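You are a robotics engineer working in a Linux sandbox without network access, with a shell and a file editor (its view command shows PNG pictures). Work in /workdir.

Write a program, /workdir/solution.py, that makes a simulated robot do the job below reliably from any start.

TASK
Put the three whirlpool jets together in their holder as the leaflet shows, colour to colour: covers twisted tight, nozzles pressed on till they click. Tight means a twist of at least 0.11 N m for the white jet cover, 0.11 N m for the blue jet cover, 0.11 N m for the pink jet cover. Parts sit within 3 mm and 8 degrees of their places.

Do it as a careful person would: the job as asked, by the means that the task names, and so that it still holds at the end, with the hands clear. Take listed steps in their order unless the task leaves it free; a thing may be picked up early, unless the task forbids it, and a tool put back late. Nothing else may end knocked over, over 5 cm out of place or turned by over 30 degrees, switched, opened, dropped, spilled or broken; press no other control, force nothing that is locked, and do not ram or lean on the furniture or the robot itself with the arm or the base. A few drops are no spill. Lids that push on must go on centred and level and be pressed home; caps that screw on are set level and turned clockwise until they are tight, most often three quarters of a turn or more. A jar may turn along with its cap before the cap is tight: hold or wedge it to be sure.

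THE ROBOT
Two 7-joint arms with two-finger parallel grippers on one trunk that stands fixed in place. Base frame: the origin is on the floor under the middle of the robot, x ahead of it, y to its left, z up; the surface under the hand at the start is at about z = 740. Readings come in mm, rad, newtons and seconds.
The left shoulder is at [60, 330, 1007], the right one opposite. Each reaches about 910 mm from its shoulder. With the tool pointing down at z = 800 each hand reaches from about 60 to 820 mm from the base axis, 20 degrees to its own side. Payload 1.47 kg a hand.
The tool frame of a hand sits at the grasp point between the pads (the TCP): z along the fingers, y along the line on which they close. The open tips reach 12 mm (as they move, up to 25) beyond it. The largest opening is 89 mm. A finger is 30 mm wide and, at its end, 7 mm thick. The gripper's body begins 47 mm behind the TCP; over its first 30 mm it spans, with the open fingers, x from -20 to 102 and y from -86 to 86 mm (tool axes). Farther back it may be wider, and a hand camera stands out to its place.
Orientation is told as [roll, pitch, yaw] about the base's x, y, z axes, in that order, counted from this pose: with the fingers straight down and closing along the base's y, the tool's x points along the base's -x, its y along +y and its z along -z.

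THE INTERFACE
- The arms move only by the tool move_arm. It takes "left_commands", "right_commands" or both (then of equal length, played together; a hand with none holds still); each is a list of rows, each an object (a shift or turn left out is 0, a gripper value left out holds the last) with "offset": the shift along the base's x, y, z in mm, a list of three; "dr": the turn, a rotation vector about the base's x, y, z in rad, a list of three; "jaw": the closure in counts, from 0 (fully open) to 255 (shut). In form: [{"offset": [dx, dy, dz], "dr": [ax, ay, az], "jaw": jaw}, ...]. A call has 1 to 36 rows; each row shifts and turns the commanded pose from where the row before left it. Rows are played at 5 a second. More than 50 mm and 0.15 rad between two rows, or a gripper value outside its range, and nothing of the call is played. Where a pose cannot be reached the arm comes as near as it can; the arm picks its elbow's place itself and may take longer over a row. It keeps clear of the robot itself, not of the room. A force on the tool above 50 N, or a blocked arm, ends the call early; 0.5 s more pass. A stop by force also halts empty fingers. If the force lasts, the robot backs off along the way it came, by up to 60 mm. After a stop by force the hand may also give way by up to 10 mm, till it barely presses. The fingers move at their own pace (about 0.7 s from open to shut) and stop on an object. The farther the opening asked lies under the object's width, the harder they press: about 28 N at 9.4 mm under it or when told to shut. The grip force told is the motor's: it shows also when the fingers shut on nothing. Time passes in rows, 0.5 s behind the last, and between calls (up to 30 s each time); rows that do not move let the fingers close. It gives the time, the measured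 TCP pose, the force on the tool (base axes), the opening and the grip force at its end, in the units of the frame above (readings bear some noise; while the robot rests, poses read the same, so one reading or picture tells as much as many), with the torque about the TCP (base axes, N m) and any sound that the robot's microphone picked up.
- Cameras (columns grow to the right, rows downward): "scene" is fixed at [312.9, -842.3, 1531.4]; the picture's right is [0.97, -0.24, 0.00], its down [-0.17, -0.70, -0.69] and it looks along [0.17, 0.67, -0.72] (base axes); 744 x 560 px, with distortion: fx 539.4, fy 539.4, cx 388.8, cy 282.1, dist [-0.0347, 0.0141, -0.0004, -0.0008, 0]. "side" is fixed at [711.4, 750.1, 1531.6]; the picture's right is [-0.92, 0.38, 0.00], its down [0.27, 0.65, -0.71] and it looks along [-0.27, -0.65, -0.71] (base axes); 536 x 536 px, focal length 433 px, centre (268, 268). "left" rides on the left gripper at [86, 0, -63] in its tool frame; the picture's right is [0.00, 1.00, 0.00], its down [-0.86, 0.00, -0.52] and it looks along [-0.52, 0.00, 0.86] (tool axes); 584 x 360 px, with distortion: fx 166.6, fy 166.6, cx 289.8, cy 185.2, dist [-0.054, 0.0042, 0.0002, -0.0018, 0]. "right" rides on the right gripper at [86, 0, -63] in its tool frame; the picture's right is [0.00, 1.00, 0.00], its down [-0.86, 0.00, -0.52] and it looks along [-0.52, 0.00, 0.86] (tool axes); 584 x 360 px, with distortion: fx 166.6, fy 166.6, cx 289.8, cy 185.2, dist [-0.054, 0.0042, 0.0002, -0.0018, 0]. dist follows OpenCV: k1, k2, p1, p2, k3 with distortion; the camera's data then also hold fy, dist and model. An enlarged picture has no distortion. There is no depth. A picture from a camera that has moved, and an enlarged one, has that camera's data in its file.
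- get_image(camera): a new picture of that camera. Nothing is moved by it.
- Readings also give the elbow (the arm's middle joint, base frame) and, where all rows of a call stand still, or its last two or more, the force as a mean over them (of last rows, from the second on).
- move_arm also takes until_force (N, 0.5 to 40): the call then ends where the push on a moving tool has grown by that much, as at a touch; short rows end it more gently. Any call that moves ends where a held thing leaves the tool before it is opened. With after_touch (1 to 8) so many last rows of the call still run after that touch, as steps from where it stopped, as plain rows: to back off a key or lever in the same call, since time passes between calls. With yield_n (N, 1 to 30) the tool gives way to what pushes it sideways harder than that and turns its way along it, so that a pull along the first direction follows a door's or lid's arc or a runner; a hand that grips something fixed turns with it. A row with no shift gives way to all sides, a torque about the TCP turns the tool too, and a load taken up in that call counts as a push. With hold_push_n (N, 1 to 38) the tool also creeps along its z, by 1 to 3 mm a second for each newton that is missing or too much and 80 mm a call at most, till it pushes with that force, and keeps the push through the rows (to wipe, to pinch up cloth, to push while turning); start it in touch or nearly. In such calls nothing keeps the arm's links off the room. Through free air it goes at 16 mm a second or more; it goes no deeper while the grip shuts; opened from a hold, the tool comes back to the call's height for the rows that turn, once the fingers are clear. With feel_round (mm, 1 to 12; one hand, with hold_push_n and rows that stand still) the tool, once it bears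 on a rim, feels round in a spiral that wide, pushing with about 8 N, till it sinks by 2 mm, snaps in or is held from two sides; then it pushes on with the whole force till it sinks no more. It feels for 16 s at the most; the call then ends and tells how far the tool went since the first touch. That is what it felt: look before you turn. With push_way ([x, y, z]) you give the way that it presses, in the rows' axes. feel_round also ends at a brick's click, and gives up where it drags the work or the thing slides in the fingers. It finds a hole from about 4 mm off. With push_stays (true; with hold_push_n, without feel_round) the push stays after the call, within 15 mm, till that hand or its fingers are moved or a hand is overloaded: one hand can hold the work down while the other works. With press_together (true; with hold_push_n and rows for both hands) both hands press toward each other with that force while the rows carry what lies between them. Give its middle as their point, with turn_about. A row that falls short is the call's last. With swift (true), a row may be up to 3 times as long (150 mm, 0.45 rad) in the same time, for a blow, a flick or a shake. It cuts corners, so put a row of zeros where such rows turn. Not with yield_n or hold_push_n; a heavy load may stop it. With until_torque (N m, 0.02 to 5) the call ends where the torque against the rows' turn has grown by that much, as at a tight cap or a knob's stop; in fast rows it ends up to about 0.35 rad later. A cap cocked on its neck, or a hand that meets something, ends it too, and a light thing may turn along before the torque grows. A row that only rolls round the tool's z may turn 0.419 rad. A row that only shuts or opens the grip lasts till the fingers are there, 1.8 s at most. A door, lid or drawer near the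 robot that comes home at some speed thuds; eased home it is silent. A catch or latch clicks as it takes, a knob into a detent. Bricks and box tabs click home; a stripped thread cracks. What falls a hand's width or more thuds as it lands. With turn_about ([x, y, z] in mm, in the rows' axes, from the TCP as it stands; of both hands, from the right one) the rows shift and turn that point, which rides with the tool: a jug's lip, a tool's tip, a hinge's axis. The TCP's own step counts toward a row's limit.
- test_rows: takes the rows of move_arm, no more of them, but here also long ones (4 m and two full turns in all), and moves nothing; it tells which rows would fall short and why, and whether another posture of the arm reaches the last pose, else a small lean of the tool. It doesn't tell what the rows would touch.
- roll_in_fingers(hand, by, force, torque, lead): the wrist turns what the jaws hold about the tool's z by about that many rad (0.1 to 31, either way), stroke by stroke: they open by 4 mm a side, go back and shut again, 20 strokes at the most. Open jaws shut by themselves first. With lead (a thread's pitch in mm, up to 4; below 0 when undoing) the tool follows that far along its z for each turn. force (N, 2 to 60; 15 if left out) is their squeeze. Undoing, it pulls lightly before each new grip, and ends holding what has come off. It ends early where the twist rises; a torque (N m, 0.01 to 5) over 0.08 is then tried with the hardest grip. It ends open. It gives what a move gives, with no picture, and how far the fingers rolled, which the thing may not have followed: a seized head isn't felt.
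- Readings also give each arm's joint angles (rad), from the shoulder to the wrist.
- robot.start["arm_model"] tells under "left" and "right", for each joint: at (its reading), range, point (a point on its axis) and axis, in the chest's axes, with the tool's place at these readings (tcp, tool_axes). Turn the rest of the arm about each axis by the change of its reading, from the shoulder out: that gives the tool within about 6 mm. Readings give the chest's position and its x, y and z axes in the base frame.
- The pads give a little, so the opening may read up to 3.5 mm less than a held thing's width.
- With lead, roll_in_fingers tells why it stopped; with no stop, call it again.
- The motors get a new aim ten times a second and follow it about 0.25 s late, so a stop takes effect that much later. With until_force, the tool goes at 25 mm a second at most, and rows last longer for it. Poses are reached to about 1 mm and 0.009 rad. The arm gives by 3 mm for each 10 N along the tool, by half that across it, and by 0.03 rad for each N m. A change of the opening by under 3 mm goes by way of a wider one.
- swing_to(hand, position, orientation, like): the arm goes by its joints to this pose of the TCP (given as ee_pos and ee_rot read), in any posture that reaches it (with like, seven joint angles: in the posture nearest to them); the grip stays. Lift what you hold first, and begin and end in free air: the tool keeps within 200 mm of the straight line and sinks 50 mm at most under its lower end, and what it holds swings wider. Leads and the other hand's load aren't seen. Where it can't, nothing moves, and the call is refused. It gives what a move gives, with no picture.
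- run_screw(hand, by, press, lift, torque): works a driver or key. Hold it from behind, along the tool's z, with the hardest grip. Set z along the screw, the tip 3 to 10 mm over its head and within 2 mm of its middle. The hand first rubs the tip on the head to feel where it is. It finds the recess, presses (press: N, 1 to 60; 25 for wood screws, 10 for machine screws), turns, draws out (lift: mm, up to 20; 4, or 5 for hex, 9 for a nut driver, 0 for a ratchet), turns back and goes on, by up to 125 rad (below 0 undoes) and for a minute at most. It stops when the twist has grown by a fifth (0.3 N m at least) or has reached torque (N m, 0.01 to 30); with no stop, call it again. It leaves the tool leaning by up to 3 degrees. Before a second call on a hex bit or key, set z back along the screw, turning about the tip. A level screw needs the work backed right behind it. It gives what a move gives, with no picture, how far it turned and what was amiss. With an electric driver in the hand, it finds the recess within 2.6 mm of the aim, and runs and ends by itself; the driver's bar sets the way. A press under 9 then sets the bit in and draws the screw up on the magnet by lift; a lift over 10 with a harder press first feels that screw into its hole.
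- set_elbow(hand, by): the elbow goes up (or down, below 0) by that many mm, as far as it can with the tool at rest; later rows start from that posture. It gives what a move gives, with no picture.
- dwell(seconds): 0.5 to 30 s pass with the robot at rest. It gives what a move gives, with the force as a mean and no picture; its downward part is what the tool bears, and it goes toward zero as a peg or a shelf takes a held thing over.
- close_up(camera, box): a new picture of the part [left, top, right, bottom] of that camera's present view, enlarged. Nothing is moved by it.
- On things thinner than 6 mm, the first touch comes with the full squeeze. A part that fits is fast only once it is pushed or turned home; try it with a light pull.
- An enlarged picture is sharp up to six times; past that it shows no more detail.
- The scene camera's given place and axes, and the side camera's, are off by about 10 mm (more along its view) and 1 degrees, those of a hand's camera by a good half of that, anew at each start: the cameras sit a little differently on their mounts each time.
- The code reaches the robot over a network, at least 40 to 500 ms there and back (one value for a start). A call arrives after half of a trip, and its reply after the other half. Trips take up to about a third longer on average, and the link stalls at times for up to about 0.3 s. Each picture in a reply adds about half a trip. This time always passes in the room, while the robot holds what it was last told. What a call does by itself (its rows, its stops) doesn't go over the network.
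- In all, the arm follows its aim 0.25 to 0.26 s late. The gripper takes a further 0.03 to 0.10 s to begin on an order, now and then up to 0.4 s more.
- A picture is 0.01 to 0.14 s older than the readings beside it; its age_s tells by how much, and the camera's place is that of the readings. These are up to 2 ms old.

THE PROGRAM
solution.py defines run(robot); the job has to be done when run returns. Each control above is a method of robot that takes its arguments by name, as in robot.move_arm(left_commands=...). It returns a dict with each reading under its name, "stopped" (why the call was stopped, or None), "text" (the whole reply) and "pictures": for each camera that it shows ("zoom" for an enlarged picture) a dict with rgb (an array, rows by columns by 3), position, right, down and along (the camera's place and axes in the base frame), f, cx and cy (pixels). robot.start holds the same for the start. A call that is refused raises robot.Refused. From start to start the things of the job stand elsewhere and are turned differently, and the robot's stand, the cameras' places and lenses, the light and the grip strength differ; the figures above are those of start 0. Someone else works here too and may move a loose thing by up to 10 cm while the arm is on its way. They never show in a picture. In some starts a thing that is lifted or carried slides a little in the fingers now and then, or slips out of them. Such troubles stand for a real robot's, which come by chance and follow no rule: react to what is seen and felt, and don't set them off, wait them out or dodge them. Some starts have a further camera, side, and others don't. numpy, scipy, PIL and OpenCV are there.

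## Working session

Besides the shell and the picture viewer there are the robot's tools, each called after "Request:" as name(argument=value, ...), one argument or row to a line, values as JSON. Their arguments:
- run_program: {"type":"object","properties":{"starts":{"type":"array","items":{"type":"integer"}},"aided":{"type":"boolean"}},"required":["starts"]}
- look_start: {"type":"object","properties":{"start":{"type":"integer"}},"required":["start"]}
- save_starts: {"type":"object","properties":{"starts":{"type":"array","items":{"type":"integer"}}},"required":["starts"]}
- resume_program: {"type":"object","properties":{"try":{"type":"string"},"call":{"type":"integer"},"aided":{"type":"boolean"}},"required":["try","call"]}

Start 0 reads:
clock: 0.0
left_ee_pos: [426.4, 180.5, 1036.8]
left_ee_rot: [0.0, 0.0, 0.0]
left_contact_force: [0.3, 0.9, -0.2]
left_moment: [-0.01, -0.02, -0.01]
left_finger_gap: 88.9
left_grasp_force: 0.1
left_joint angles: [0.684, -0.293, -0.258, 2.129, -0.077, 1.297, -2.686]
left_elbow: [41.2, 361.9, 1304.5]
right_ee_pos: [433.8, -161.9, 1064.9]
right_ee_rot: [0.0, -0.002, -0.002]
right_contact_force: [-0.1, 0.4, -1.1]
right_moment: [0.0, 0.03, 0.03]
right_finger_gap: 89.0
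right_grasp_force: 0.0
right_joint angles: [1.487, -0.407, -0.874, 1.997, -0.314, 1.421, -2.438]
right_elbow: [94.6, -420.3, 1288.6]
chest position: [-0.0, -0.0, 1007.1]
chest axes: [[1.0, -0.0004, 0.0], [0.0004, 1.0, 0.0], [0.0, 0.0, 1.0]]
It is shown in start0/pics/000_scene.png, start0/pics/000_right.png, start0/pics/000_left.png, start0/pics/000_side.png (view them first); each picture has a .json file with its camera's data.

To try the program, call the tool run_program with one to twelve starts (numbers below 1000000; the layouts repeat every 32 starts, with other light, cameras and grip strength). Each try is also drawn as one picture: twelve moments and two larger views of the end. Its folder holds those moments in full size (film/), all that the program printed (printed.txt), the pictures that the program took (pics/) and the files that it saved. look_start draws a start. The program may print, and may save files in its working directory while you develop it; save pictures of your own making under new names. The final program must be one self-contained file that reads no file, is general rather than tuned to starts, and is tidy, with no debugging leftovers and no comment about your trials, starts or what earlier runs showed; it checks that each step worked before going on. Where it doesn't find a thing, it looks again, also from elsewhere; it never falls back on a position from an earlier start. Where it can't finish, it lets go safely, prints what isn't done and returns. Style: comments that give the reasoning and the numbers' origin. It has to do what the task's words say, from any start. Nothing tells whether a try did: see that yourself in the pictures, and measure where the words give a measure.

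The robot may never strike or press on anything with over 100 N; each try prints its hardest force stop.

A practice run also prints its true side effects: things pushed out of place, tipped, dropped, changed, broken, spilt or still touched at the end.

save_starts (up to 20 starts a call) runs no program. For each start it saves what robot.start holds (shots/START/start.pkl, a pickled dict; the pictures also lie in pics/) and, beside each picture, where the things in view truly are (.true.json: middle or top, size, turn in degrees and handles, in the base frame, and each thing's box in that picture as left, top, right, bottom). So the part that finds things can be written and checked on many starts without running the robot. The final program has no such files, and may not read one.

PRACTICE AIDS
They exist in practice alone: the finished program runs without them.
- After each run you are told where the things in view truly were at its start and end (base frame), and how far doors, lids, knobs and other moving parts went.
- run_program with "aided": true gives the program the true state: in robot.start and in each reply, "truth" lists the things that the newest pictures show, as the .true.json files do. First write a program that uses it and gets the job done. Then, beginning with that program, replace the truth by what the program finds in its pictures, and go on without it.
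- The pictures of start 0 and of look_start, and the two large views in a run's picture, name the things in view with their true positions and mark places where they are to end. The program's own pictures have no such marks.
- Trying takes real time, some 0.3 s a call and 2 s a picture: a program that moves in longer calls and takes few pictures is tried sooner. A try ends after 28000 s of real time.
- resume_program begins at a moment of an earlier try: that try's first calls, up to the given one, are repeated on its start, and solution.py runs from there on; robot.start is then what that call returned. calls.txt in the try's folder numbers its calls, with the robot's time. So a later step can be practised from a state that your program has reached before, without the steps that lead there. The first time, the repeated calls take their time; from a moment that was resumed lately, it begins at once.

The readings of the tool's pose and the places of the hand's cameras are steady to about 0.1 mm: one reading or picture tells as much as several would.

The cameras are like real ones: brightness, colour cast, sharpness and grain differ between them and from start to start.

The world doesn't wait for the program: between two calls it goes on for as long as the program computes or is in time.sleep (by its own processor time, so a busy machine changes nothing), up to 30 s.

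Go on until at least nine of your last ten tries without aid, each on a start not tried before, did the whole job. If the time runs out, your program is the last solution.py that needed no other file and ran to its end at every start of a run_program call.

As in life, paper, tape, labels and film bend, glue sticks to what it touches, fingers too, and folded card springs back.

```bash
cd /workdir; ls -laR . | head -60; nproc; free -g; python3 -c "import numpy, scipy, cv2, PIL, sys; print(sys.version, numpy.__version__, scipy.__version__, cv2.__version__)"; pip list 2>/dev/null | head -60
```

```text
.:
total 16
drwxr-xr-x  4 agent agent 4096 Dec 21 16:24 .
drwxr-xr-x 22 root  root  4096 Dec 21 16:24 ..
drwxr-xr-x  2 agent agent 4096 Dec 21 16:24 pics
drwxr-xr-x  3 agent agent 4096 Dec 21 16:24 start0

./pics:
total 8
drwxr-xr-x 2 agent agent 4096 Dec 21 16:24 .
drwxr-xr-x 4 agent agent 4096 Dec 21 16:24 ..

./start0:
total 12
drwxr-xr-x 3 agent agent 4096 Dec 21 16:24 .
drwxr-xr-x 4 agent agent 4096 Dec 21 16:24 ..
drwxr-xr-x 2 agent agent 4096 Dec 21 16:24 pics

./start0/pics:
total 1460
drwxr-xr-x 2 agent agent   4096 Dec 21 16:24 .
drwxr-xr-x 3 agent agent   4096 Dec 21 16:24 ..
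-rw-r--r-- 1 agent agent    267 Jan  1  1970 000_left.json
-rw-r--r-- 1 agent agent 262555 Jan  1  1970 000_left.png
-rw-r--r-- 1 agent agent    269 Jan  1  1970 000_right.json
-rw-r--r-- 1 agent agent 271887 Jan  1  1970 000_right.png
-rw-r--r-- 1 agent agent    273 Jan  1  1970 000_scene.json
-rw-r--r-- 1 agent agent 511116 Jan  1  1970 000_scene.png
-rw-r--r-- 1 agent agent    195 Jan  1  1970 000_side.json
-rw-r--r-- 1 agent agent 417622 Jan  1  1970 000_side.png
2
               total        used        free      shared  buff/cache   available
Mem:               3           0           3           0           0           3
Swap:              0           0           0
3.13.15 (main, Aug  5 2026, 12:25:43) [GCC 15.3.0] 2.3.5 1.16.1 4.12.0
```

View /workdir/start0/pics/000_scene.png

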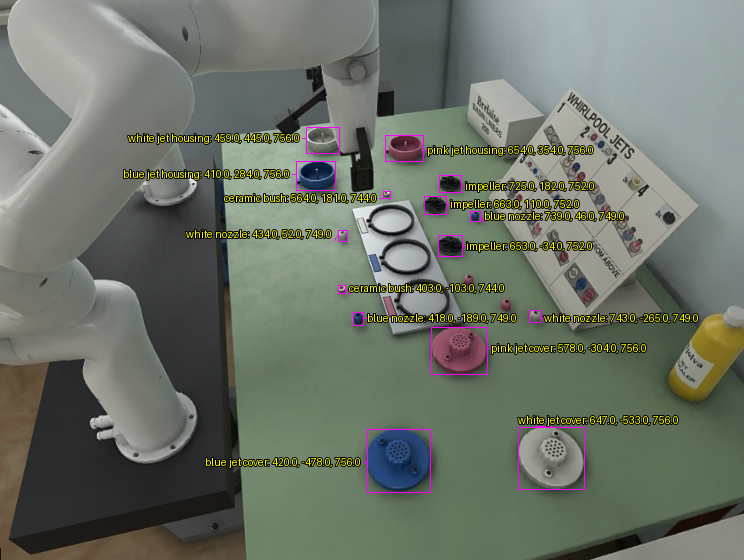

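View /workdir/start0/pics/000_right.png

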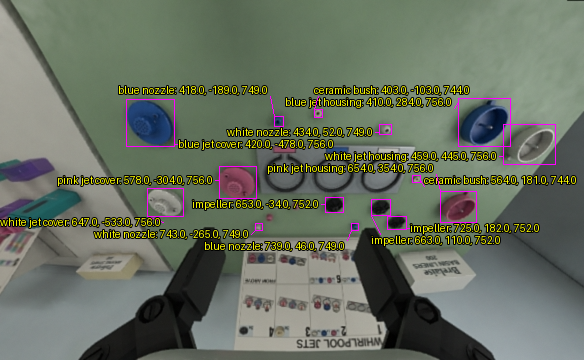

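View /workdir/start0/pics/000_left.png

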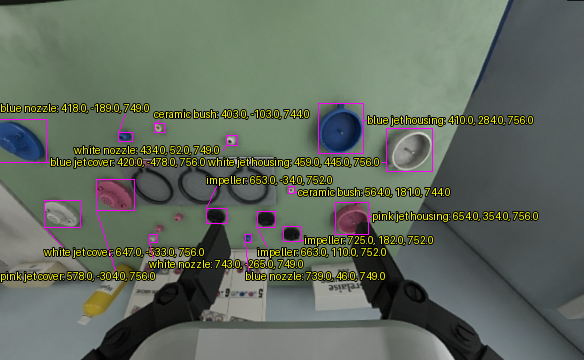

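View /workdir/start0/pics/000_side.png

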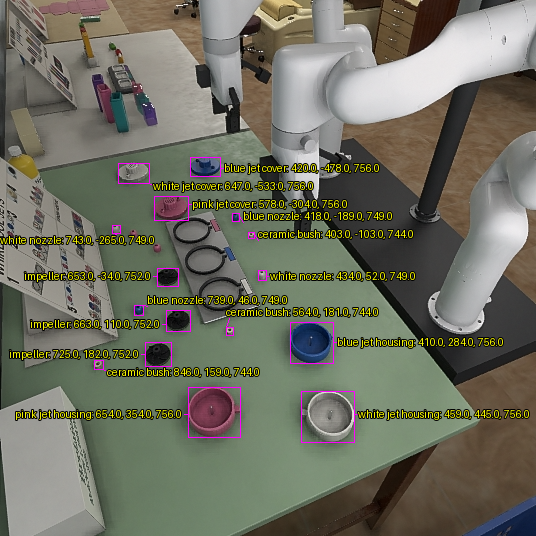

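Request:
save_starts(
  starts=[0,1,2,3,4,5,6,7,8,9,10,11,12,13,14,15],
)

```text
shots/0: start.pkl, pics/000_scene.true.json, pics/000_right.true.json, pics/000_left.true.json, pics/000_side.true.json
shots/1: start.pkl, pics/000_scene.true.json, pics/000_right.true.json, pics/000_left.true.json, pics/000_side.true.json
shots/2: start.pkl, pics/000_scene.true.json, pics/000_right.true.json, pics/000_left.true.json, pics/000_side.true.json
shots/3: start.pkl, pics/000_scene.true.json, pics/000_right.true.json, pics/000_left.true.json, pics/000_side.true.json
shots/4: start.pkl, pics/000_scene.true.json, pics/000_right.true.json, pics/000_left.true.json, pics/000_side.true.json
shots/5: start.pkl, pics/000_scene.true.json, pics/000_right.true.json, pics/000_left.true.json, pics/000_side.true.json
shots/6: start.pkl, pics/000_scene.true.json, pics/000_right.true.json, pics/000_left.true.json, pics/000_side.true.json
shots/7: start.pkl, pics/000_scene.true.json, pics/000_right.true.json, pics/000_left.true.json, pics/000_side.true.json
shots/8: start.pkl, pics/000_scene.true.json, pics/000_right.true.json, pics/000_left.true.json, pics/000_side.true.json
shots/9: start.pkl, pics/000_scene.true.json, pics/000_right.true.json, pics/000_left.true.json, pics/000_side.true.json
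shots/10: start.pkl, pics/000_scene.true.json, pics/000_right.true.json, pics/000_left.true.json, pics/000_side.true.json
shots/11: start.pkl, pics/000_scene.true.json, pics/000_right.true.json, pics/000_left.true.json, pics/000_side.true.json
shots/12: start.pkl, pics/000_scene.true.json, pics/000_right.true.json, pics/000_left.true.json, pics/000_side.true.json
shots/13: start.pkl, pics/000_scene.true.json, pics/000_right.true.json, pics/000_left.true.json, pics/000_side.true.json
shots/14: start.pkl, pics/000_scene.true.json, pics/000_right.true.json, pics/000_left.true.json, pics/000_side.true.json
shots/15: start.pkl, pics/000_scene.true.json, pics/000_right.true.json, pics/000_left.true.json, pics/000_side.true.json
```

```bash
cd /workdir; cat start0/pics/*.json; cat > solution.py <<'EOF'
import numpy as np, pickle
from PIL import Image
def run(robot):
    s = robot.start
    for k,v in s.items():
        if k not in ('pictures',):
            print(k, ':', v)
    print([m for m in dir(robot) if not m.startswith('_')])
    r = robot.close_up(camera='scene', box=[490,80,710,340])
    print(r['text'])
    print({k:(v if k!='rgb' else v.shape) for k,v in r['pictures']['zoom'].items()})
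    r = robot.close_up(camera='right', box=[230,240,390,350])
    print({k:(v if k!='rgb' else v.shape) for k,v in r['pictures']['zoom'].items()})
    r = robot.close_up(camera='scene', box=[340,180,500,350])
    r = robot.close_up(camera='scene', box=[360,420,440,500])
    r = robot.close_up(camera='side', box=[180,380,250,450])
    r = robot.close_up(camera='side', box=[130,300,200,370])
EOF
```

```text
{"position": [340.6, 180.4, 1100.2], "right": [0.0, 1.0, 0.001], "down": [0.8563, -0.0005, 0.5164], "along": [0.5164, 0.0008, -0.8563], "f": 166.6, "cx": 289.8, "cy": 185.2, "fy": 166.6, "dist": [-0.054, 0.0042, 0.0002, -0.0018, 0], "model": "radial", "age_s": 0.044}{"position": [346.7, -161.4, 1126.7], "right": [0.0008, 1.0, 0.0005], "down": [0.8557, -0.001, 0.5175], "along": [0.5175, -0.0, -0.8557], "f": 166.6, "cx": 289.8, "cy": 185.2, "fy": 166.6, "dist": [-0.054, 0.0042, 0.0002, -0.0018, 0], "model": "radial", "age_s": 0.018}{"position": [312.9, -842.3, 1531.4], "right": [0.971, -0.239, 0.0], "down": [-0.1726, -0.7009, -0.692], "along": [0.1654, 0.672, -0.7219], "f": 539.4, "cx": 388.8, "cy": 282.1, "fy": 539.4, "dist": [-0.0347, 0.0141, -0.0004, -0.0008, 0], "model": "radial", "age_s": 0.074}{"position": [711.4, 750.1, 1531.6], "right": [-0.9237, 0.3832, 0.0], "down": [0.2715, 0.6546, -0.7056], "along": [-0.2704, -0.6517, -0.7086], "f": 433.4, "cx": 268.0, "cy": 268.0, "age_s": 0.05}
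```

Request:
run_program(
  starts=[0],
  aided=true,
)

```text
start 0: the program ran to its end; ended at 3 s after 6 calls; force stops 0; side effects: none; picture: runs/002_start0/film.png
truly, at the start (base frame, mm): white jet housing middle [459.0, 445.0, 756.0], turned 57.0 degrees; ceramic bush middle [564.0, 181.0, 744.0], turned -5.0 degrees; impeller middle [725.0, 182.0, 752.0], turned -102.0 degrees; blue jet housing middle [410.0, 284.0, 756.0], turned -88.0 degrees; ceramic bush middle [846.0, 159.0, 744.0], turned -105.0 degrees; impeller middle [663.0, 110.0, 752.0], turned 0.0 degrees; pink jet housing middle [654.0, 354.0, 756.0], turned -103.0 degrees; ceramic bush middle [403.0, -103.0, 744.0], turned 85.0 degrees; impeller middle [653.0, -34.0, 752.0], turned -134.0 degrees; white jet cover middle [647.0, -533.0, 756.0], turned -125.0 degrees; white nozzle middle [743.0, -265.0, 749.0], turned -133.0 degrees; white nozzle middle [434.0, 52.0, 749.0], turned 46.0 degrees; blue jet cover middle [420.0, -478.0, 756.0], turned 122.0 degrees; blue nozzle middle [418.0, -189.0, 749.0], turned 35.0 degrees; blue nozzle middle [739.0, 46.0, 749.0], turned -12.0 degrees; pink jet cover middle [578.0, -304.0, 756.0], turned 33.0 degrees
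truly, at the end (base frame, mm): white jet housing middle [459.0, 445.0, 756.0], turned 57.0 degrees; ceramic bush middle [564.0, 181.0, 744.0], turned -5.0 degrees; impeller middle [725.0, 182.0, 752.0], turned -102.0 degrees; blue jet housing middle [410.0, 284.0, 756.0], turned -88.0 degrees; ceramic bush middle [846.0, 159.0, 744.0], turned -105.0 degrees; impeller middle [663.0, 110.0, 752.0], turned 0.0 degrees; pink jet housing middle [654.0, 354.0, 756.0], turned -103.0 degrees; ceramic bush middle [403.0, -103.0, 744.0], turned 85.0 degrees; impeller middle [653.0, -34.0, 752.0], turned -134.0 degrees; white jet cover middle [647.0, -533.0, 756.0], turned -125.0 degrees; white nozzle middle [743.0, -265.0, 749.0], turned -133.0 degrees; white nozzle middle [434.0, 52.0, 749.0], turned 46.0 degrees; blue jet cover middle [420.0, -478.0, 756.0], turned 122.0 degrees; blue nozzle middle [418.0, -189.0, 749.0], turned 35.0 degrees; blue nozzle middle [739.0, 46.0, 749.0], turned -12.0 degrees; pink jet cover middle [578.0, -304.0, 756.0], turned 33.0 degrees
189.0, 749.0], 'size': [19.0, 19.0, 18.0], 'yaw': 35.0, 'tilt': 0, 'foot_top_z': [740.0, 757.0]}, {'name': 'blue nozzle', 'centre': [739.0, 46.0, 749.0], 'size': [19.0, 19.0, 18.0], 'yaw': -12.0, 'tilt': 0, 'foot_top_z': [740.0, 757.0]}, {'name': 'pink jet cover', 'centre': [578.0, -304.0, 756.0], 'size': [98.0, 98.0, 32.0], 'yaw': 33.0, 'tilt': 0, 'foot_top_z': [740.0, 772.0]}]
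arm_model : {'left': {'at': [0.68382, -0.29322, -0.25918, 2.13, -0.07697, 1.29626, -2.68554], 'range': [[-3.05433, 3.05433], [-2.02458, 2.05949], [-3.05433, 3.05433], [-0.05236, 3.15905], [-3.05433, 3.05433], [-1.65806, 3.10669], [-3.05433, 3.05433]], 'point': [[60.0, 330.0, 0.0], [60.0, 330.0, 0.0], [-5.6, 383.5, 280.5], [40.5, 363.2, 295.2], [357.9, 214.1, 276.7], [357.9, 214.1, 276.7], [426.1, 180.6, 179.7]], 'axis': [[0.0, 0.0, -1.0], [0.6318, 0.7751, 0.0], [0.224, -0.1826, -0.9573], [0.4206, 0.9042, -0.074], [-0.8641, 0.4241, 0.2711], [0.4406, 0.8977, -0.0001], [0.0, 0.0, 1.0]], 'slides': [False, False, False, False, False, False, False], 'tcp': [426.1, 180.6, 29.9], 'tool_axes': [[-1.0, 0.0003, 0.0], [0.0003, 1.0, 0.0], [0.0, 0.0, -1.0]]}, 'right': {'at': [1.48685, -0.40719, -0.87511, 1.99648, -0.31346, 1.4214, -2.43857], 'range': [[-3.05433, 3.05433], [-2.02458, 2.05949], [-3.05433, 3.05433], [-0.05236, 3.15905], [-3.05433, 3.05433], [-1.65806, 3.10669], [-3.05433, 3.05433]], 'point': [[60.0, -330.0, 0.0], [60.0, -330.0, 0.0], [50.3, -445.6, 269.0], [93.0, -418.2, 282.4], [375.4, -210.7, 304.6], [375.4, -210.7, 304.6], [433.6, -161.7, 207.7]], 'axis': [[0.0, 0.0, 1.0], [-0.9965, 0.0839, 0.0], [-0.0332, -0.3947, 0.9182], [-0.5795, 0.7561, 0.304], [0.7553, 0.6384, -0.148], [-0.6457, 0.7636, -0.0011], [0.0014, -0.0002, -1.0]], 'slides': [False, False, False, False, False, False, False], 'tcp': [433.8, -161.7, 57.9], 'tool_axes': [[-1.0, 0.0011, -0.0014], [0.0011, 1.0, -0.0002], [0.0014, -0.0002, -1.0]]}}
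['Refused', 'start']
2.14 times; it has an f, cx and cy of its own
{'position': array([ 312.9, -842.3, 1531.4]), 'right': array([ 0.971, -0.239,  0.   ]), 'down': array([-0.1726, -0.7009, -0.692 ]), 'along': array([ 0.1654,  0.672 , -0.7219]), 'f': 1154.4, 'cx': -85.7, 'cy': 438.6, 'age_s': 0.064, 'rgb': (564, 744, 3)}
{'position': array([ 346.8, -161.3, 1126.6]), 'right': array([4.e-04, 1.e+00, 2.e-04]), 'down': array([ 8.558e-01, -4.000e-04,  5.174e-01]), 'along': array([ 0.5174, -0.    , -0.8558]), 'f': 485.7, 'cx': 225.0, 'cy': -160.9, 'age_s': 0.037, 'rgb': (359, 584, 3)}
```

```bash
cd /workdir; ls -R runs/002_start0; cat runs/002_start0/calls.txt; head -c 7000 runs/002_start0/printed.txt; echo; cat shots/0/pics/000_scene.true.json | head -c 3000
```

```text
runs/002_start0:
calls.txt
film
film.png
pics
printed.txt
solution.py

runs/002_start0/film:
00_0s.png
01_0s.png
02_0s.png
03_0s.png
04_0s.png
05_0s.png
06_3s.png
07_3s.png
08_3s.png
09_3s.png
10_3s.png
11_3s.png

runs/002_start0/pics:
000_left.json
000_left.png
000_right.json
000_right.png
000_scene.json
000_scene.png
000_side.json
000_side.png
001_zoom.json
001_zoom.png
002_zoom.json
002_zoom.png
003_zoom.json
003_zoom.png
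004_zoom.json
004_zoom.png
005_zoom.json
005_zoom.png
006_zoom.json
006_zoom.png
1 0.2 s close_up
2 0.6 s close_up
3 1.1 s close_up
4 1.5 s close_up
5 2.0 s close_up
6 2.4 s close_up
stopped : None
text : clock: 0.0
left_ee_pos: [426.4, 180.5, 1036.8]
left_ee_rot: [0.0, 0.0, 0.0]
left_contact_force: [0.3, 0.9, -0.2]
left_moment: [-0.01, -0.02, -0.01]
left_finger_gap: 88.9
left_grasp_force: 0.1
left_joint angles: [0.684, -0.293, -0.258, 2.129, -0.077, 1.297, -2.686]
left_elbow: [41.2, 361.9, 1304.5]
right_ee_pos: [433.8, -161.9, 1064.9]
right_ee_rot: [0.0, -0.002, -0.002]
right_contact_force: [-0.1, 0.4, -1.1]
right_moment: [0.0, 0.03, 0.03]
right_finger_gap: 89.0
right_grasp_force: 0.0
right_joint angles: [1.487, -0.407, -0.874, 1.997, -0.314, 1.421, -2.438]
right_elbow: [94.6, -420.3, 1288.6]
chest position: [-0.0, -0.0, 1007.1]
chest axes: [[1.0, -0.0004, 0.0], [0.0004, 1.0, 0.0], [0.0, 0.0, 1.0]]
clock : 0.0
left_ee_pos : [426.4, 180.5, 1036.8]
left_ee_rot : [0.0, 0.0, 0.0]
left_contact_force : [0.3, 0.9, -0.2]
left_moment : [-0.01, -0.02, -0.01]
left_finger_gap : 88.9
left_grasp_force : 0.1
left_joint angles : [0.684, -0.293, -0.258, 2.129, -0.077, 1.297, -2.686]
left_elbow : [41.2, 361.9, 1304.5]
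right_ee_pos : [433.8, -161.9, 1064.9]
right_ee_rot : [0.0, -0.002, -0.002]
right_contact_force : [-0.1, 0.4, -1.1]
right_moment : [0.0, 0.03, 0.03]
right_finger_gap : 89.0
right_grasp_force : 0.0
right_joint angles : [1.487, -0.407, -0.874, 1.997, -0.314, 1.421, -2.438]
right_elbow : [94.6, -420.3, 1288.6]
chest position : [-0.0, -0.0, 1007.1]
chest axes : [[1.0, -0.0004, 0.0], [0.0004, 1.0, 0.0], [0.0, 0.0, 1.0]]
truth : [{'name': 'white jet housing', 'centre': [459.0, 445.0, 756.0], 'size': [88.0, 97.0, 32.0], 'yaw': 57.0, 'tilt': 0, 'foot_top_z': [740.0, 772.0]}, {'name': 'ceramic bush', 'centre': [564.0, 181.0, 744.0], 'size': [16.0, 16.0, 8.0], 'yaw': -5.0, 'tilt': 0, 'foot_top_z': [740.0, 748.0]}, {'name': 'impeller', 'centre': [725.0, 182.0, 752.0], 'size': [52.0, 52.0, 25.0], 'yaw': -102.0, 'tilt': 0, 'foot_top_z': [740.0, 765.0]}, {'name': 'blue jet housing', 'centre': [410.0, 284.0, 756.0], 'size': [88.0, 97.0, 32.0], 'yaw': -88.0, 'tilt': 0, 'foot_top_z': [740.0, 772.0]}, {'name': 'ceramic bush', 'centre': [846.0, 159.0, 744.0], 'size': [16.0, 16.0, 8.0], 'yaw': -105.0, 'tilt': 0, 'foot_top_z': [740.0, 748.0]}, {'name': 'impeller', 'centre': [663.0, 110.0, 752.0], 'size': [52.0, 52.0, 25.0], 'yaw': 0.0, 'tilt': 0, 'foot_top_z': [740.0, 765.0]}, {'name': 'pink jet housing', 'centre': [654.0, 354.0, 756.0], 'size': [88.0, 97.0, 32.0], 'yaw': -103.0, 'tilt': 0, 'foot_top_z': [740.0, 772.0]}, {'name': 'ceramic bush', 'centre': [403.0, -103.0, 744.0], 'size': [16.0, 16.0, 8.0], 'yaw': 85.0, 'tilt': 0, 'foot_top_z': [740.0, 748.0]}, {'name': 'impeller', 'centre': [653.0, -34.0, 752.0], 'size': [52.0, 52.0, 25.0], 'yaw': -134.0, 'tilt': 0, 'foot_top_z': [740.0, 765.0]}, {'name': 'white jet cover', 'centre': [647.0, -533.0, 756.0], 'size': [98.0, 98.0, 32.0], 'yaw':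 -125.0, 'tilt': 0, 'foot_top_z': [740.0, 772.0]}, {'name': 'white nozzle', 'centre': [743.0, -265.0, 749.0], 'size': [19.0, 19.0, 18.0], 'yaw': -133.0, 'tilt': 0, 'foot_top_z': [740.0, 757.0]}, {'name': 'white nozzle', 'centre': [434.0, 52.0, 749.0], 'size': [19.0, 19.0, 18.0], 'yaw': 46.0, 'tilt': 0, 'foot_top_z': [740.0, 757.0]}, {'name': 'blue jet cover', 'centre': [420.0, -478.0, 756.0], 'size': [98.0, 98.0, 32.0], 'yaw': 122.0, 'tilt': 0, 'foot_top_z': [740.0, 772.0]}, {'name': 'blue nozzle', 'centre': [418.0, -189.0, 749.0], 'size': [19.0, 19.0, 18.0], 'yaw': 35.0, 'tilt': 0, 'foot_top_z': [740.0, 757.0]}, {'name': 'blue nozzle', 'centre': [739.0, 46.0, 749.0], 'size': [19.0, 19.0, 18.0], 'yaw': -12.0, 'tilt': 0, 'foot_top_z': [740.0, 757.0]}, {'name': 'pink jet cover', 'centre': [578.0, -304.0, 756.0], 'size': [98.0, 98.0, 32.0], 'yaw': 33.0, 'tilt': 0, 'foot_top_z': [740.0, 772.0]}]
arm_model : {'left': {'at': [0.68382, -0.29322, -0.25918, 2.13, -0.07697, 1.29626, -2.68554], 'range': [[-3.05433, 3.05433], [-2.02458, 2.05949], [-3.05433, 3.05433], [-0.05236, 3.15905], [-3.05433, 3.05433], [-1.65806, 3.10669], [-3.05433, 3.05433]], 'point': [[60.0, 330.0, 0.0], [60.0, 330.0, 0.0], [-5.6, 383.5, 280.5], [40.5, 363.2, 295.2], [357.9, 214.1, 276.7], [357.9, 214.1, 276.7], [426.1, 180.6, 179.7]], 'axis': [[0.0, 0.0, -1.0], [0.6318, 0.7751, 0.0], [0.224, -0.1826, -0.9573], [0.4206, 0.9042, -0.074], [-0.8641, 0.4241, 0.2711], [0.4406, 0.8977, -0.0001], [0.0, 0.0, 1.0]], 'slides': [False, False, False, False, False, False, False], 'tcp': [426.1, 180.6, 29.9], 'tool_axes': [[-1.0, 0.0003, 0.0], [0.0003, 1.0, 0.0], [0.0, 0.0, -1.0]]}, 'right': {'at': [1.48685, -0.40719, -0.87511, 1.99648, -0.31346, 1.4214, -2.43857], 'range': [[-3.05433, 3.05433], [-2.02458, 2.05949], [-3.05433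, 3.05433], [-0.05236, 3.15905], [-3.05433, 3.05433], [-1.65806, 3.10669], [-3.05433, 3.05433]], 'point': [[60.0, -330.0, 0.0], [60.0, -330.0, 0.0], [50.3, -445.6, 269.0], [93.0, -418.2, 282.4], [375.4, -210.7, 304.6], [375.4, -210.7, 304.6], [433.6, -161.7, 207.7]], 'axis': [[0.0, 0.0, 1.0], [-0.9965, 0.0839, 0.0], [-0.0332, -0.3947, 0.9182], [-0.5795, 0.7561, 0.304], [0.7553, 0.6384, -0.148], [-0.6457, 0.7636, -0.0011], [0.0014, -0.0002, -1.0]], 'slides': [False, False, False, False, False, False, False], 'tcp': [433.8, -161.7, 57.9], 'tool_axes': [[-1.0, 0.0011, -0.0014], [0.0011, 1.0, -0.0002], [0.0014, -0.0002, -1.0]]}}
['Refused', 'start']
2.14 times; it has an f, cx and cy of its own
{'position': array([ 312.9, -842.3, 1531.4]), 'right': array([ 0.971, -0.239,  0.   ]), 'down': array([-0.1726, -0.7009, -0.692 ]), 'along': array([ 0.1654,  0.672 , -0.7219]), 'f': 1154.4, 'cx': -85.7, 'cy': 438.6, 'age_s': 0.064, 'rgb': (564, 744, 3)}
{'position': array([ 346.8, -161.3, 1126.6]), 'right': array([4.e-04, 1.e+00, 2.e-04]), 'down': array([ 8.558e-01, -4.000e-04,  5.174e-01]), 'along': array([ 0.5174, -0.    , -0.8558]), 'f': 485.7, 'cx': 225.0, 'cy': -160.9, 'age_s': 0.037, 'rgb': (359, 584, 3)}

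{"time_s": 0.0, "things": [{"name": "white jet housing", "centre": [459.0, 445.0, 756.0], "size": [88.0, 97.0, 32.0], "yaw": 57.0, "tilt": 0, "foot_top_z": [740.0, 772.0], "box": [306, 127, 339, 153]}, {"name": "ceramic bush", "centre": [564.0, 181.0, 744.0], "size": [16.0, 16.0, 8.0], "yaw": -5.0, "tilt": 0, "foot_top_z": [740.0, 748.0], "box": [383, 191, 390, 198]}, {"name": "impeller", "centre": [725.0, 182.0, 752.0], "size": [52.0, 52.0, 25.0], "yaw": -102.0, "tilt": 0, "foot_top_z": [740.0, 765.0], "box": [439, 175, 461, 192]}, {"name": "blue jet housing", "centre": [410.0, 284.0, 756.0], "size": [88.0, 97.0, 32.0], "yaw": -88.0, "tilt": 0, "foot_top_z": [740.0, 772.0], "box": [296, 161, 335, 190]}, {"name": "ceramic bush", "centre": [846.0, 159.0, 744.0], "size": [16.0, 16.0, 8.0], "yaw": -105.0, "tilt": 0, "foot_top_z": [740.0, 748.0]}, {"name": "impeller", "centre": [663.0, 110.0, 752.0], "size": [52.0, 52.0, 25.0], "yaw": 0.0, "tilt": 0, "foot_top_z": [740.0, 765.0], "box": [424, 196, 446, 214]}, {"name": "pink jet housing", "centre": [654.0, 354.0, 756.0], "size": [88.0, 97.0, 32.0], "yaw": -103.0, "tilt": 0, "foot_top_z": [740.0, 772.0], "box": [385, 135, 423, 161]}, {"name": "ceramic bush", "centre": [403.0, -103.0, 744.0], "size": [16.0, 16.0, 8.0], "yaw": 85.0, "tilt": 0, "foot_top_z": [740.0, 748.0], "box": [338, 285, 345, 293]}, {"name": "impeller", "centre": [653.0, -34.0, 752.0], "size": [52.0, 52.0, 25.0], "yaw": -134.0, "tilt": 0, "foot_top_z": [740.0, 765.0], "box": [438, 235, 462, 256]}, {"name": "white jet cover", "centre": [647.0, -533.0, 756.0], "size": [98.0, 98.0, 32.0], "yaw": -125.0, "tilt": 0, "foot_top_z": [740.0, 772.0], "box": [518, 427, 584, 489]}, {"name": "white nozzle", "centre": [743.0, -265.0, 749.0], "size": [19.0, 19.0, 18.0], "yaw":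 -133.0, "tilt": 0, "foot_top_z": [740.0, 757.0], "box": [529, 310, 540, 322]}, {"name": "white nozzle", "centre": [434.0, 52.0, 749.0], "size": [19.0, 19.0, 18.0], "yaw": 46.0, "tilt": 0, "foot_top_z": [740.0, 757.0], "box": [338, 230, 347, 241]}, {"name": "blue jet cover", "centre": [420.0, -478.0, 756.0], "size": [98.0, 98.0, 32.0], "yaw": 122.0, "tilt": 0, "foot_top_z": [740.0, 772.0], "box": [367, 429, 430, 492]}, {"name": "blue nozzle", "centre": [418.0, -189.0, 749.0], "size": [19.0, 19.0, 18.0], "yaw": 35.0, "tilt": 0, "foot_top_z": [740.0, 757.0], "box": [353, 312, 363, 325]}, {"name": "blue nozzle", "centre": [739.0, 46.0, 749.0], "size": [19.0, 19.0, 18.0], "yaw": -12.0, "tilt": 0, "foot_top_z": [740.0, 757.0], "box": [470, 211, 480, 221]}, {"name": "pink jet cover", "centre": [578.0, -304.0, 756.0], "size": [98.0, 98.0, 32.0], "yaw": 33.0, "tilt": 0, "foot_top_z": [740.0, 772.0], "box": [431, 327, 487, 374]}]}
```

View /workdir/runs/002_start0/pics/001_zoom.png

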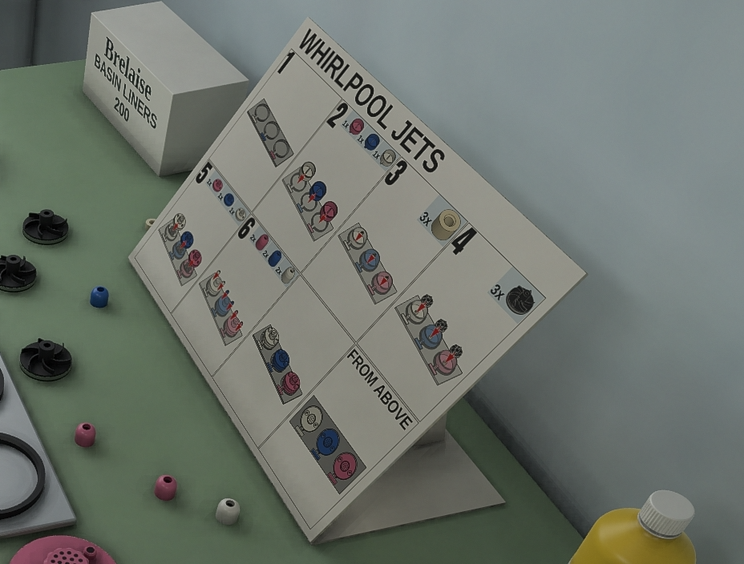

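View /workdir/runs/002_start0/pics/002_zoom.png

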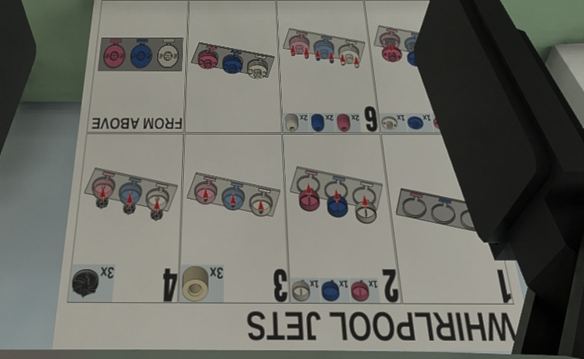

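View /workdir/runs/002_start0/pics/003_zoom.png

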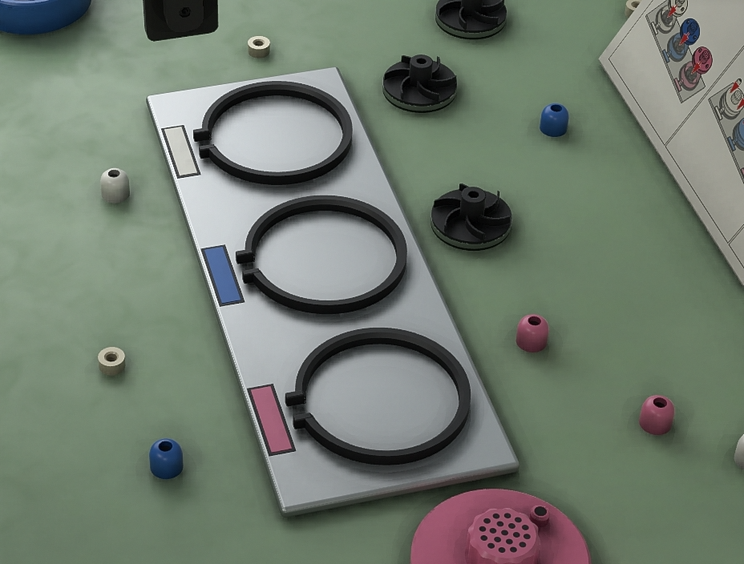

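View /workdir/runs/002_start0/pics/004_zoom.png

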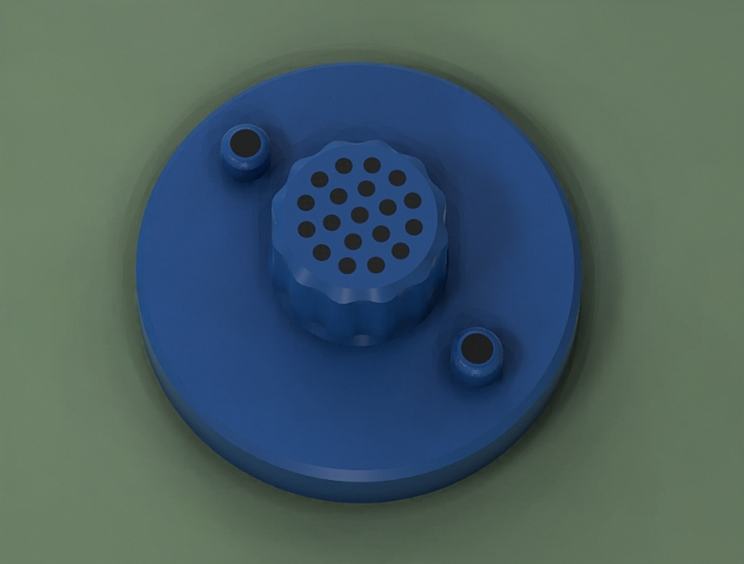

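View /workdir/runs/002_start0/pics/005_zoom.png

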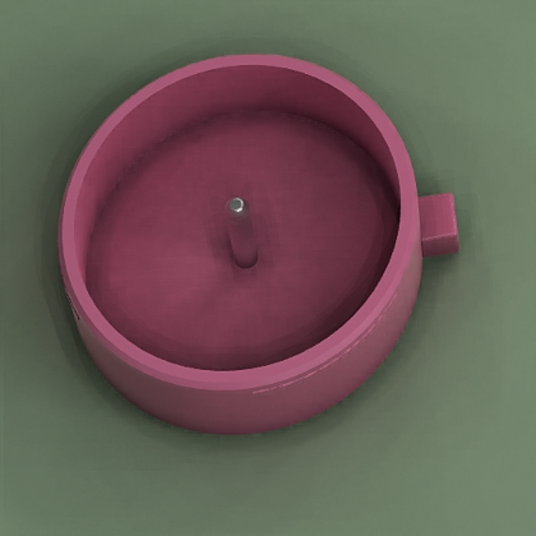

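View /workdir/runs/002_start0/pics/006_zoom.png

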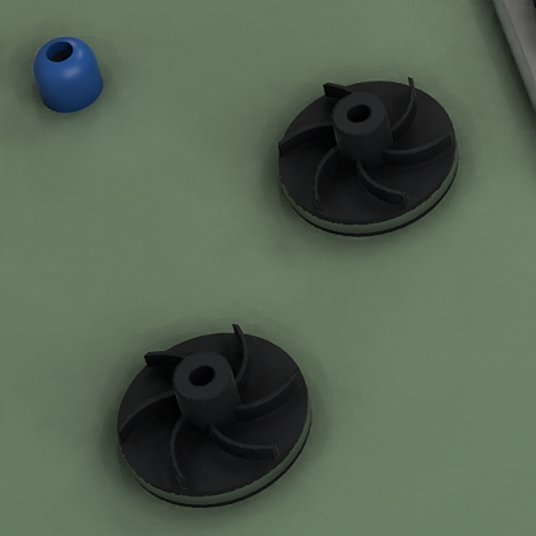

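```bash
cd /workdir; mkdir -p work; python3 - <<'EOF'
from PIL import Image
import pickle, numpy as np, json
for k in range(0,16,4):
    W=Image.new('RGB',(744*2,560*2))
    for i in range(4):
        s=pickle.load(open(f'shots/{k+i}/start.pkl','rb'))
        im=Image.fromarray(s['pictures']['scene']['rgb'])
        W.paste(im,(744*(i%2),560*(i//2)))
    W.save(f'work/m{k}.png')
for k in range(16):
    s=pickle.load(open(f'shots/{k}/start.pkl','rb'))
    print(k, s['left_ee_pos'], s['right_ee_pos'], s['chest position'], {c:(p['rgb'].shape, np.round(p['position']), p['f'], p['cx'],p['cy'], p.get('dist'), p.get('model')) for c,p in s['pictures'].items()})
print(s.keys())
EOF
```

```text
0 [426.4, 180.5, 1036.8] [433.8, -161.9, 1064.9] [-0.0, -0.0, 1007.1] {'scene': ((560, 744, 3), array([ 313., -842., 1531.]), 539.4, 388.8, 282.1, array([-0.0347,  0.0141, -0.0004, -0.0008,  0.    ]), 'radial'), 'right': ((360, 584, 3), array([ 347., -161., 1127.]), 166.6, 289.8, 185.2, array([-0.054 ,  0.0042,  0.0002, -0.0018,  0.    ]), 'radial'), 'left': ((360, 584, 3), array([ 341.,  180., 1100.]), 166.6, 289.8, 185.2, array([-0.054 ,  0.0042,  0.0002, -0.0018,  0.    ]), 'radial'), 'side': ((536, 536, 3), array([ 711.,  750., 1532.]), 433.4, 268.0, 268.0, None, None)}
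1 [384.9, 72.3, 1068.9] [527.2, -323.7, 1029.4] [-0.1, 0.0, 1006.9] {'scene': ((560, 744, 3), array([ 160.,  773., 1137.]), 749.4, 388.8, 282.1, array([-0.0347,  0.0141, -0.0004, -0.0008,  0.    ]), 'radial'), 'right': ((360, 584, 3), array([ 441., -323., 1091.]), 166.6, 289.8, 185.2, array([-0.054 ,  0.0042,  0.0002, -0.0018,  0.    ]), 'radial'), 'left': ((360, 584, 3), array([ 299.,   72., 1132.]), 166.6, 289.8, 185.2, array([-0.054 ,  0.0042,  0.0002, -0.0018,  0.    ]), 'radial'), 'side': ((536, 536, 3), array([ 959.,  932., 1629.]), 667.9, 268.0, 268.0, None, None)}
2 [437.1, 152.4, 1043.8] [431.4, -168.0, 1076.1] [0.1, 0.0, 1007.1] {'scene': ((560, 744, 3), array([ 389.,  712., 1517.]), 697.2, 388.8, 282.1, array([-0.0347,  0.0141, -0.0004, -0.0008,  0.    ]), 'radial'), 'right': ((360, 584, 3), array([ 346., -168., 1138.]), 166.6, 289.8, 185.2, array([-0.054 ,  0.0042,  0.0002, -0.0018,  0.    ]), 'radial'), 'left': ((360, 584, 3), array([ 350.,  152., 1107.]), 166.6, 289.8, 185.2, array([-0.054 ,  0.0042,  0.0002, -0.0018,  0.    ]), 'radial'), 'side': ((536, 536, 3), array([ 148., -769., 1517.]), 564.9, 268.0, 268.0, None, None)}
3 [419.3, 196.0, 1052.1] [395.2, -240.8, 1076.8] [-0.0, 0.0, 1007.0] {'scene': ((560, 744, 3), array([ 649., -730., 1655.]), 606.1, 388.8, 282.1, array([-0.0347,  0.0141, -0.0004, -0.0008,  0.    ]), 'radial'), 'right': ((360, 584, 3), array([ 308., -240., 1139.]), 166.6, 289.8, 185.2, array([-0.054 ,  0.0042,  0.0002, -0.0018,  0.    ]), 'radial'), 'left': ((360, 584, 3), array([ 334.,  196., 1115.]), 166.6, 289.8, 185.2, array([-0.054 ,  0.0042,  0.0002, -0.0018,  0.    ]), 'radial'), 'side': ((536, 536, 3), array([ 159.,  908., 1905.]), 736.2, 268.0, 268.0, None, None)}
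4 [414.4, 206.0, 1043.4] [437.4, -152.1, 1064.7] [0.0, 0.0, 1007.0] {'scene': ((560, 744, 3), array([ 234.,  950., 1071.]), 693.0, 388.8, 282.1, array([-0.0347,  0.0141, -0.0004, -0.0008,  0.    ]), 'radial'), 'right': ((360, 584, 3), array([ 352., -152., 1127.]), 166.6, 289.8, 185.2, array([-0.054 ,  0.0042,  0.0002, -0.0018,  0.    ]), 'radial'), 'left': ((360, 584, 3), array([ 328.,  206., 1106.]), 166.6, 289.8, 185.2, array([-0.054 ,  0.0042,  0.0002, -0.0018,  0.    ]), 'radial'), 'side': ((536, 536, 3), array([ 300., -755., 1544.]), 497.2, 268.0, 268.0, None, None)}
5 [375.7, 270.3, 1079.1] [451.3, -102.4, 1055.7] [-0.0, 0.1, 1006.8] {'scene': ((560, 744, 3), array([   70., -1036.,  1565.]), 749.4, 388.8, 282.1, array([-0.0347,  0.0141, -0.0004, -0.0008,  0.    ]), 'radial'), 'right': ((360, 584, 3), array([ 366., -102., 1118.]), 166.6, 289.8, 185.2, array([-0.054 ,  0.0042,  0.0002, -0.0018,  0.    ]), 'radial'), 'left': ((360, 584, 3), array([ 289.,  270., 1142.]), 166.6, 289.8, 185.2, array([-0.054 ,  0.0042,  0.0002, -0.0018,  0.    ]), 'radial'), 'side': ((536, 536, 3), array([ 236., -661., 2024.]), 660.4, 268.0, 268.0, None, None)}
6 [473.2, 330.1, 1041.5] [430.1, -170.5, 1008.8] [-0.0, -0.2, 1007.1] {'scene': ((560, 744, 3), array([ -60.,  828., 1205.]), 703.3, 388.8, 282.1, array([-0.0347,  0.0141, -0.0004, -0.0008,  0.    ]), 'radial'), 'right': ((360, 584, 3), array([ 344., -171., 1071.]), 166.6, 289.8, 185.2, array([-0.054 ,  0.0042,  0.0002, -0.0018,  0.    ]), 'radial'), 'left': ((360, 584, 3), array([ 387.,  331., 1105.]), 166.6, 289.8, 185.2, array([-0.054 ,  0.0042,  0.0002, -0.0018,  0.    ]), 'radial'), 'side': ((536, 536, 3), array([ 885., -554., 1638.]), 424.2, 268.0, 268.0, None, None)}
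7 [448.4, 114.8, 1001.0] [405.6, -222.9, 1065.9] [0.0, -0.2, 1007.3] {'scene': ((560, 744, 3), array([ 255., -838., 1502.]), 551.8, 388.8, 282.1, array([-0.0347,  0.0141, -0.0004, -0.0008,  0.    ]), 'radial'), 'right': ((360, 584, 3), array([ 320., -222., 1128.]), 166.6, 289.8, 185.2, array([-0.054 ,  0.0042,  0.0002, -0.0018,  0.    ]), 'radial'), 'left': ((360, 584, 3), array([ 362.,  114., 1064.]), 166.6, 289.8, 185.2, array([-0.054 ,  0.0042,  0.0002, -0.0018,  0.    ]), 'radial'), 'side': ((536, 536, 3), array([ 883., -809., 1503.]), 458.3, 268.0, 268.0, None, None)}
8 [513.4, 170.5, 980.3] [437.8, -150.0, 1049.6] [0.1, 0.1, 1007.1] {'scene': ((560, 744, 3), array([ 365., -829., 1469.]), 594.3, 388.8, 282.1, array([-0.0347,  0.0141, -0.0004, -0.0008,  0.    ]), 'radial'), 'right': ((360, 584, 3), array([ 351., -150., 1112.]), 166.6, 289.8, 185.2, array([-0.054 ,  0.0042,  0.0002, -0.0018,  0.    ]), 'radial'), 'left': ((360, 584, 3), array([ 428.,  170., 1044.]), 166.6, 289.8, 185.2, array([-0.054 ,  0.0042,  0.0002, -0.0018,  0.    ]), 'radial'), 'side': ((536, 536, 3), array([ 226.,  901., 1469.]), 547.3, 268.0, 268.0, None, None)}
9 [427.7, 177.3, 1029.5] [452.9, -218.6, 1088.0] [-0.1, -0.1, 1007.1] {'scene': ((560, 744, 3), array([ 880., -710., 1559.]), 531.1, 388.8, 282.1, array([-0.0347,  0.0141, -0.0004, -0.0008,  0.    ]), 'radial'), 'right': ((360, 584, 3), array([ 366., -219., 1150.]), 166.6, 289.8, 185.2, array([-0.054 ,  0.0042,  0.0002, -0.0018,  0.    ]), 'radial'), 'left': ((360, 584, 3), array([ 342.,  178., 1092.]), 166.6, 289.8, 185.2, array([-0.054 ,  0.0042,  0.0002, -0.0018,  0.    ]), 'radial'), 'side': ((536, 536, 3), array([ 284.,  744., 1548.]), 560.3, 268.0, 268.0, None, None)}
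10 [457.0, 72.8, 1032.7] [440.5, -242.9, 1045.9] [-0.2, 0.1, 1007.0] {'scene': ((560, 744, 3), array([  184., -1082.,  1073.]), 749.4, 388.8, 282.1, array([-0.0347,  0.0141, -0.0004, -0.0008,  0.    ]), 'radial'), 'right': ((360, 584, 3), array([ 355., -243., 1108.]), 166.6, 289.8, 185.2, array([-0.054 ,  0.0042,  0.0002, -0.0018,  0.    ]), 'radial'), 'left': ((360, 584, 3), array([ 370.,   73., 1096.]), 166.6, 289.8, 185.2, array([-0.054 ,  0.0042,  0.0002, -0.0018,  0.    ]), 'radial'), 'side': ((536, 536, 3), array([  91.,  679., 1450.]), 578.4, 268.0, 268.0, None, None)}
11 [430.0, 171.1, 1034.3] [565.6, -224.9, 987.6] [0.0, -0.1, 1007.1] {'scene': ((560, 744, 3), array([ 147.,  832., 1222.]), 726.1, 388.8, 282.1, array([-0.0347,  0.0141, -0.0004, -0.0008,  0.    ]), 'radial'), 'right': ((360, 584, 3), array([ 480., -225., 1050.]), 166.6, 289.8, 185.2, array([-0.054 ,  0.0042,  0.0002, -0.0018,  0.    ]), 'radial'), 'left': ((360, 584, 3), array([ 344.,  171., 1097.]), 166.6, 289.8, 185.2, array([-0.054 ,  0.0042,  0.0002, -0.0018,  0.    ]), 'radial'), 'side': ((536, 536, 3), array([ 310.,  838., 1922.]), 712.3, 268.0, 268.0, None, None)}
12 [437.9, 149.4, 994.6] [539.6, -325.7, 999.2] [-0.2, 0.1, 1006.9] {'scene': ((560, 744, 3), array([ 219.,  828., 1444.]), 732.3, 388.8, 282.1, array([-0.0347,  0.0141, -0.0004, -0.0008,  0.    ]), 'radial'), 'right': ((360, 584, 3), array([ 453., -325., 1061.]), 166.6, 289.8, 185.2, array([-0.054 ,  0.0042,  0.0002, -0.0018,  0.    ]), 'radial'), 'left': ((360, 584, 3), array([ 352.,  149., 1058.]), 166.6, 289.8, 185.2, array([-0.054 ,  0.0042,  0.0002, -0.0018,  0.    ]), 'radial'), 'side': ((536, 536, 3), array([ 882.,  776., 1419.]), 463.1, 268.0, 268.0, None, None)}
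13 [430.0, 171.5, 1058.1] [425.6, -181.8, 1003.2] [-0.1, -0.1, 1007.1] {'scene': ((560, 744, 3), array([ -30.,  748., 1257.]), 655.9, 388.8, 282.1, array([-0.0347,  0.0141, -0.0004, -0.0008,  0.    ]), 'radial'), 'right': ((360, 584, 3), array([ 340., -181., 1065.]), 166.6, 289.8, 185.2, array([-0.054 ,  0.0042,  0.0002, -0.0018,  0.    ]), 'radial'), 'left': ((360, 584, 3), array([ 344.,  171., 1122.]), 166.6, 289.8, 185.2, array([-0.054 ,  0.0042,  0.0002, -0.0018,  0.    ]), 'radial'), 'side': ((536, 536, 3), array([ 957., -563., 1753.]), 416.5, 268.0, 268.0, None, None)}
14 [414.5, 206.0, 1088.3] [614.7, -217.9, 986.2] [-0.2, 0.3, 1007.1] {'scene': ((560, 744, 3), array([ 336., -994., 1090.]), 689.6, 388.8, 282.1, array([-0.0347,  0.0141, -0.0004, -0.0008,  0.    ]), 'radial'), 'right': ((360, 584, 3), array([ 528., -217., 1049.]), 166.6, 289.8, 185.2, array([-0.054 ,  0.0042,  0.0002, -0.0018,  0.    ]), 'radial'), 'left': ((360, 584, 3), array([ 329.,  206., 1151.]), 166.6, 289.8, 185.2, array([-0.054 ,  0.0042,  0.0002, -0.0018,  0.    ]), 'radial'), 'side': ((536, 536, 3), array([ 258.,  807., 1955.]), 646.1, 268.0, 268.0, None, None)}
15 [391.5, 247.0, 1087.7] [507.5, -175.3, 978.8] [0.1, -0.1, 1007.2] {'scene': ((560, 744, 3), array([ 213., -852., 1158.]), 732.0, 388.8, 282.1, array([-0.0347,  0.0141, -0.0004, -0.0008,  0.    ]), 'radial'), 'right': ((360, 584, 3), array([ 421., -175., 1041.]), 166.6, 289.8, 185.2, array([-0.054 ,  0.0042,  0.0002, -0.0018,  0.    ]), 'radial'), 'left': ((360, 584, 3), array([ 306.,  248., 1151.]), 166.6, 289.8, 185.2, array([-0.054 ,  0.0042,  0.0002, -0.0018,  0.    ]), 'radial'), 'side': ((536, 536, 3), array([ 108., 1134., 1695.]), 736.3, 268.0, 268.0, None, None)}
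dict_keys(['stopped', 'text', 'clock', 'left_ee_pos', 'left_ee_rot', 'left_contact_force', 'left_moment', 'left_finger_gap', 'left_grasp_force', 'left_joint angles', 'left_elbow', 'right_ee_pos', 'right_ee_rot', 'right_contact_force', 'right_moment', 'right_finger_gap', 'right_grasp_force', 'right_joint angles', 'right_elbow', 'chest position', 'chest axes', 'pictures', 'arm_model'])
```

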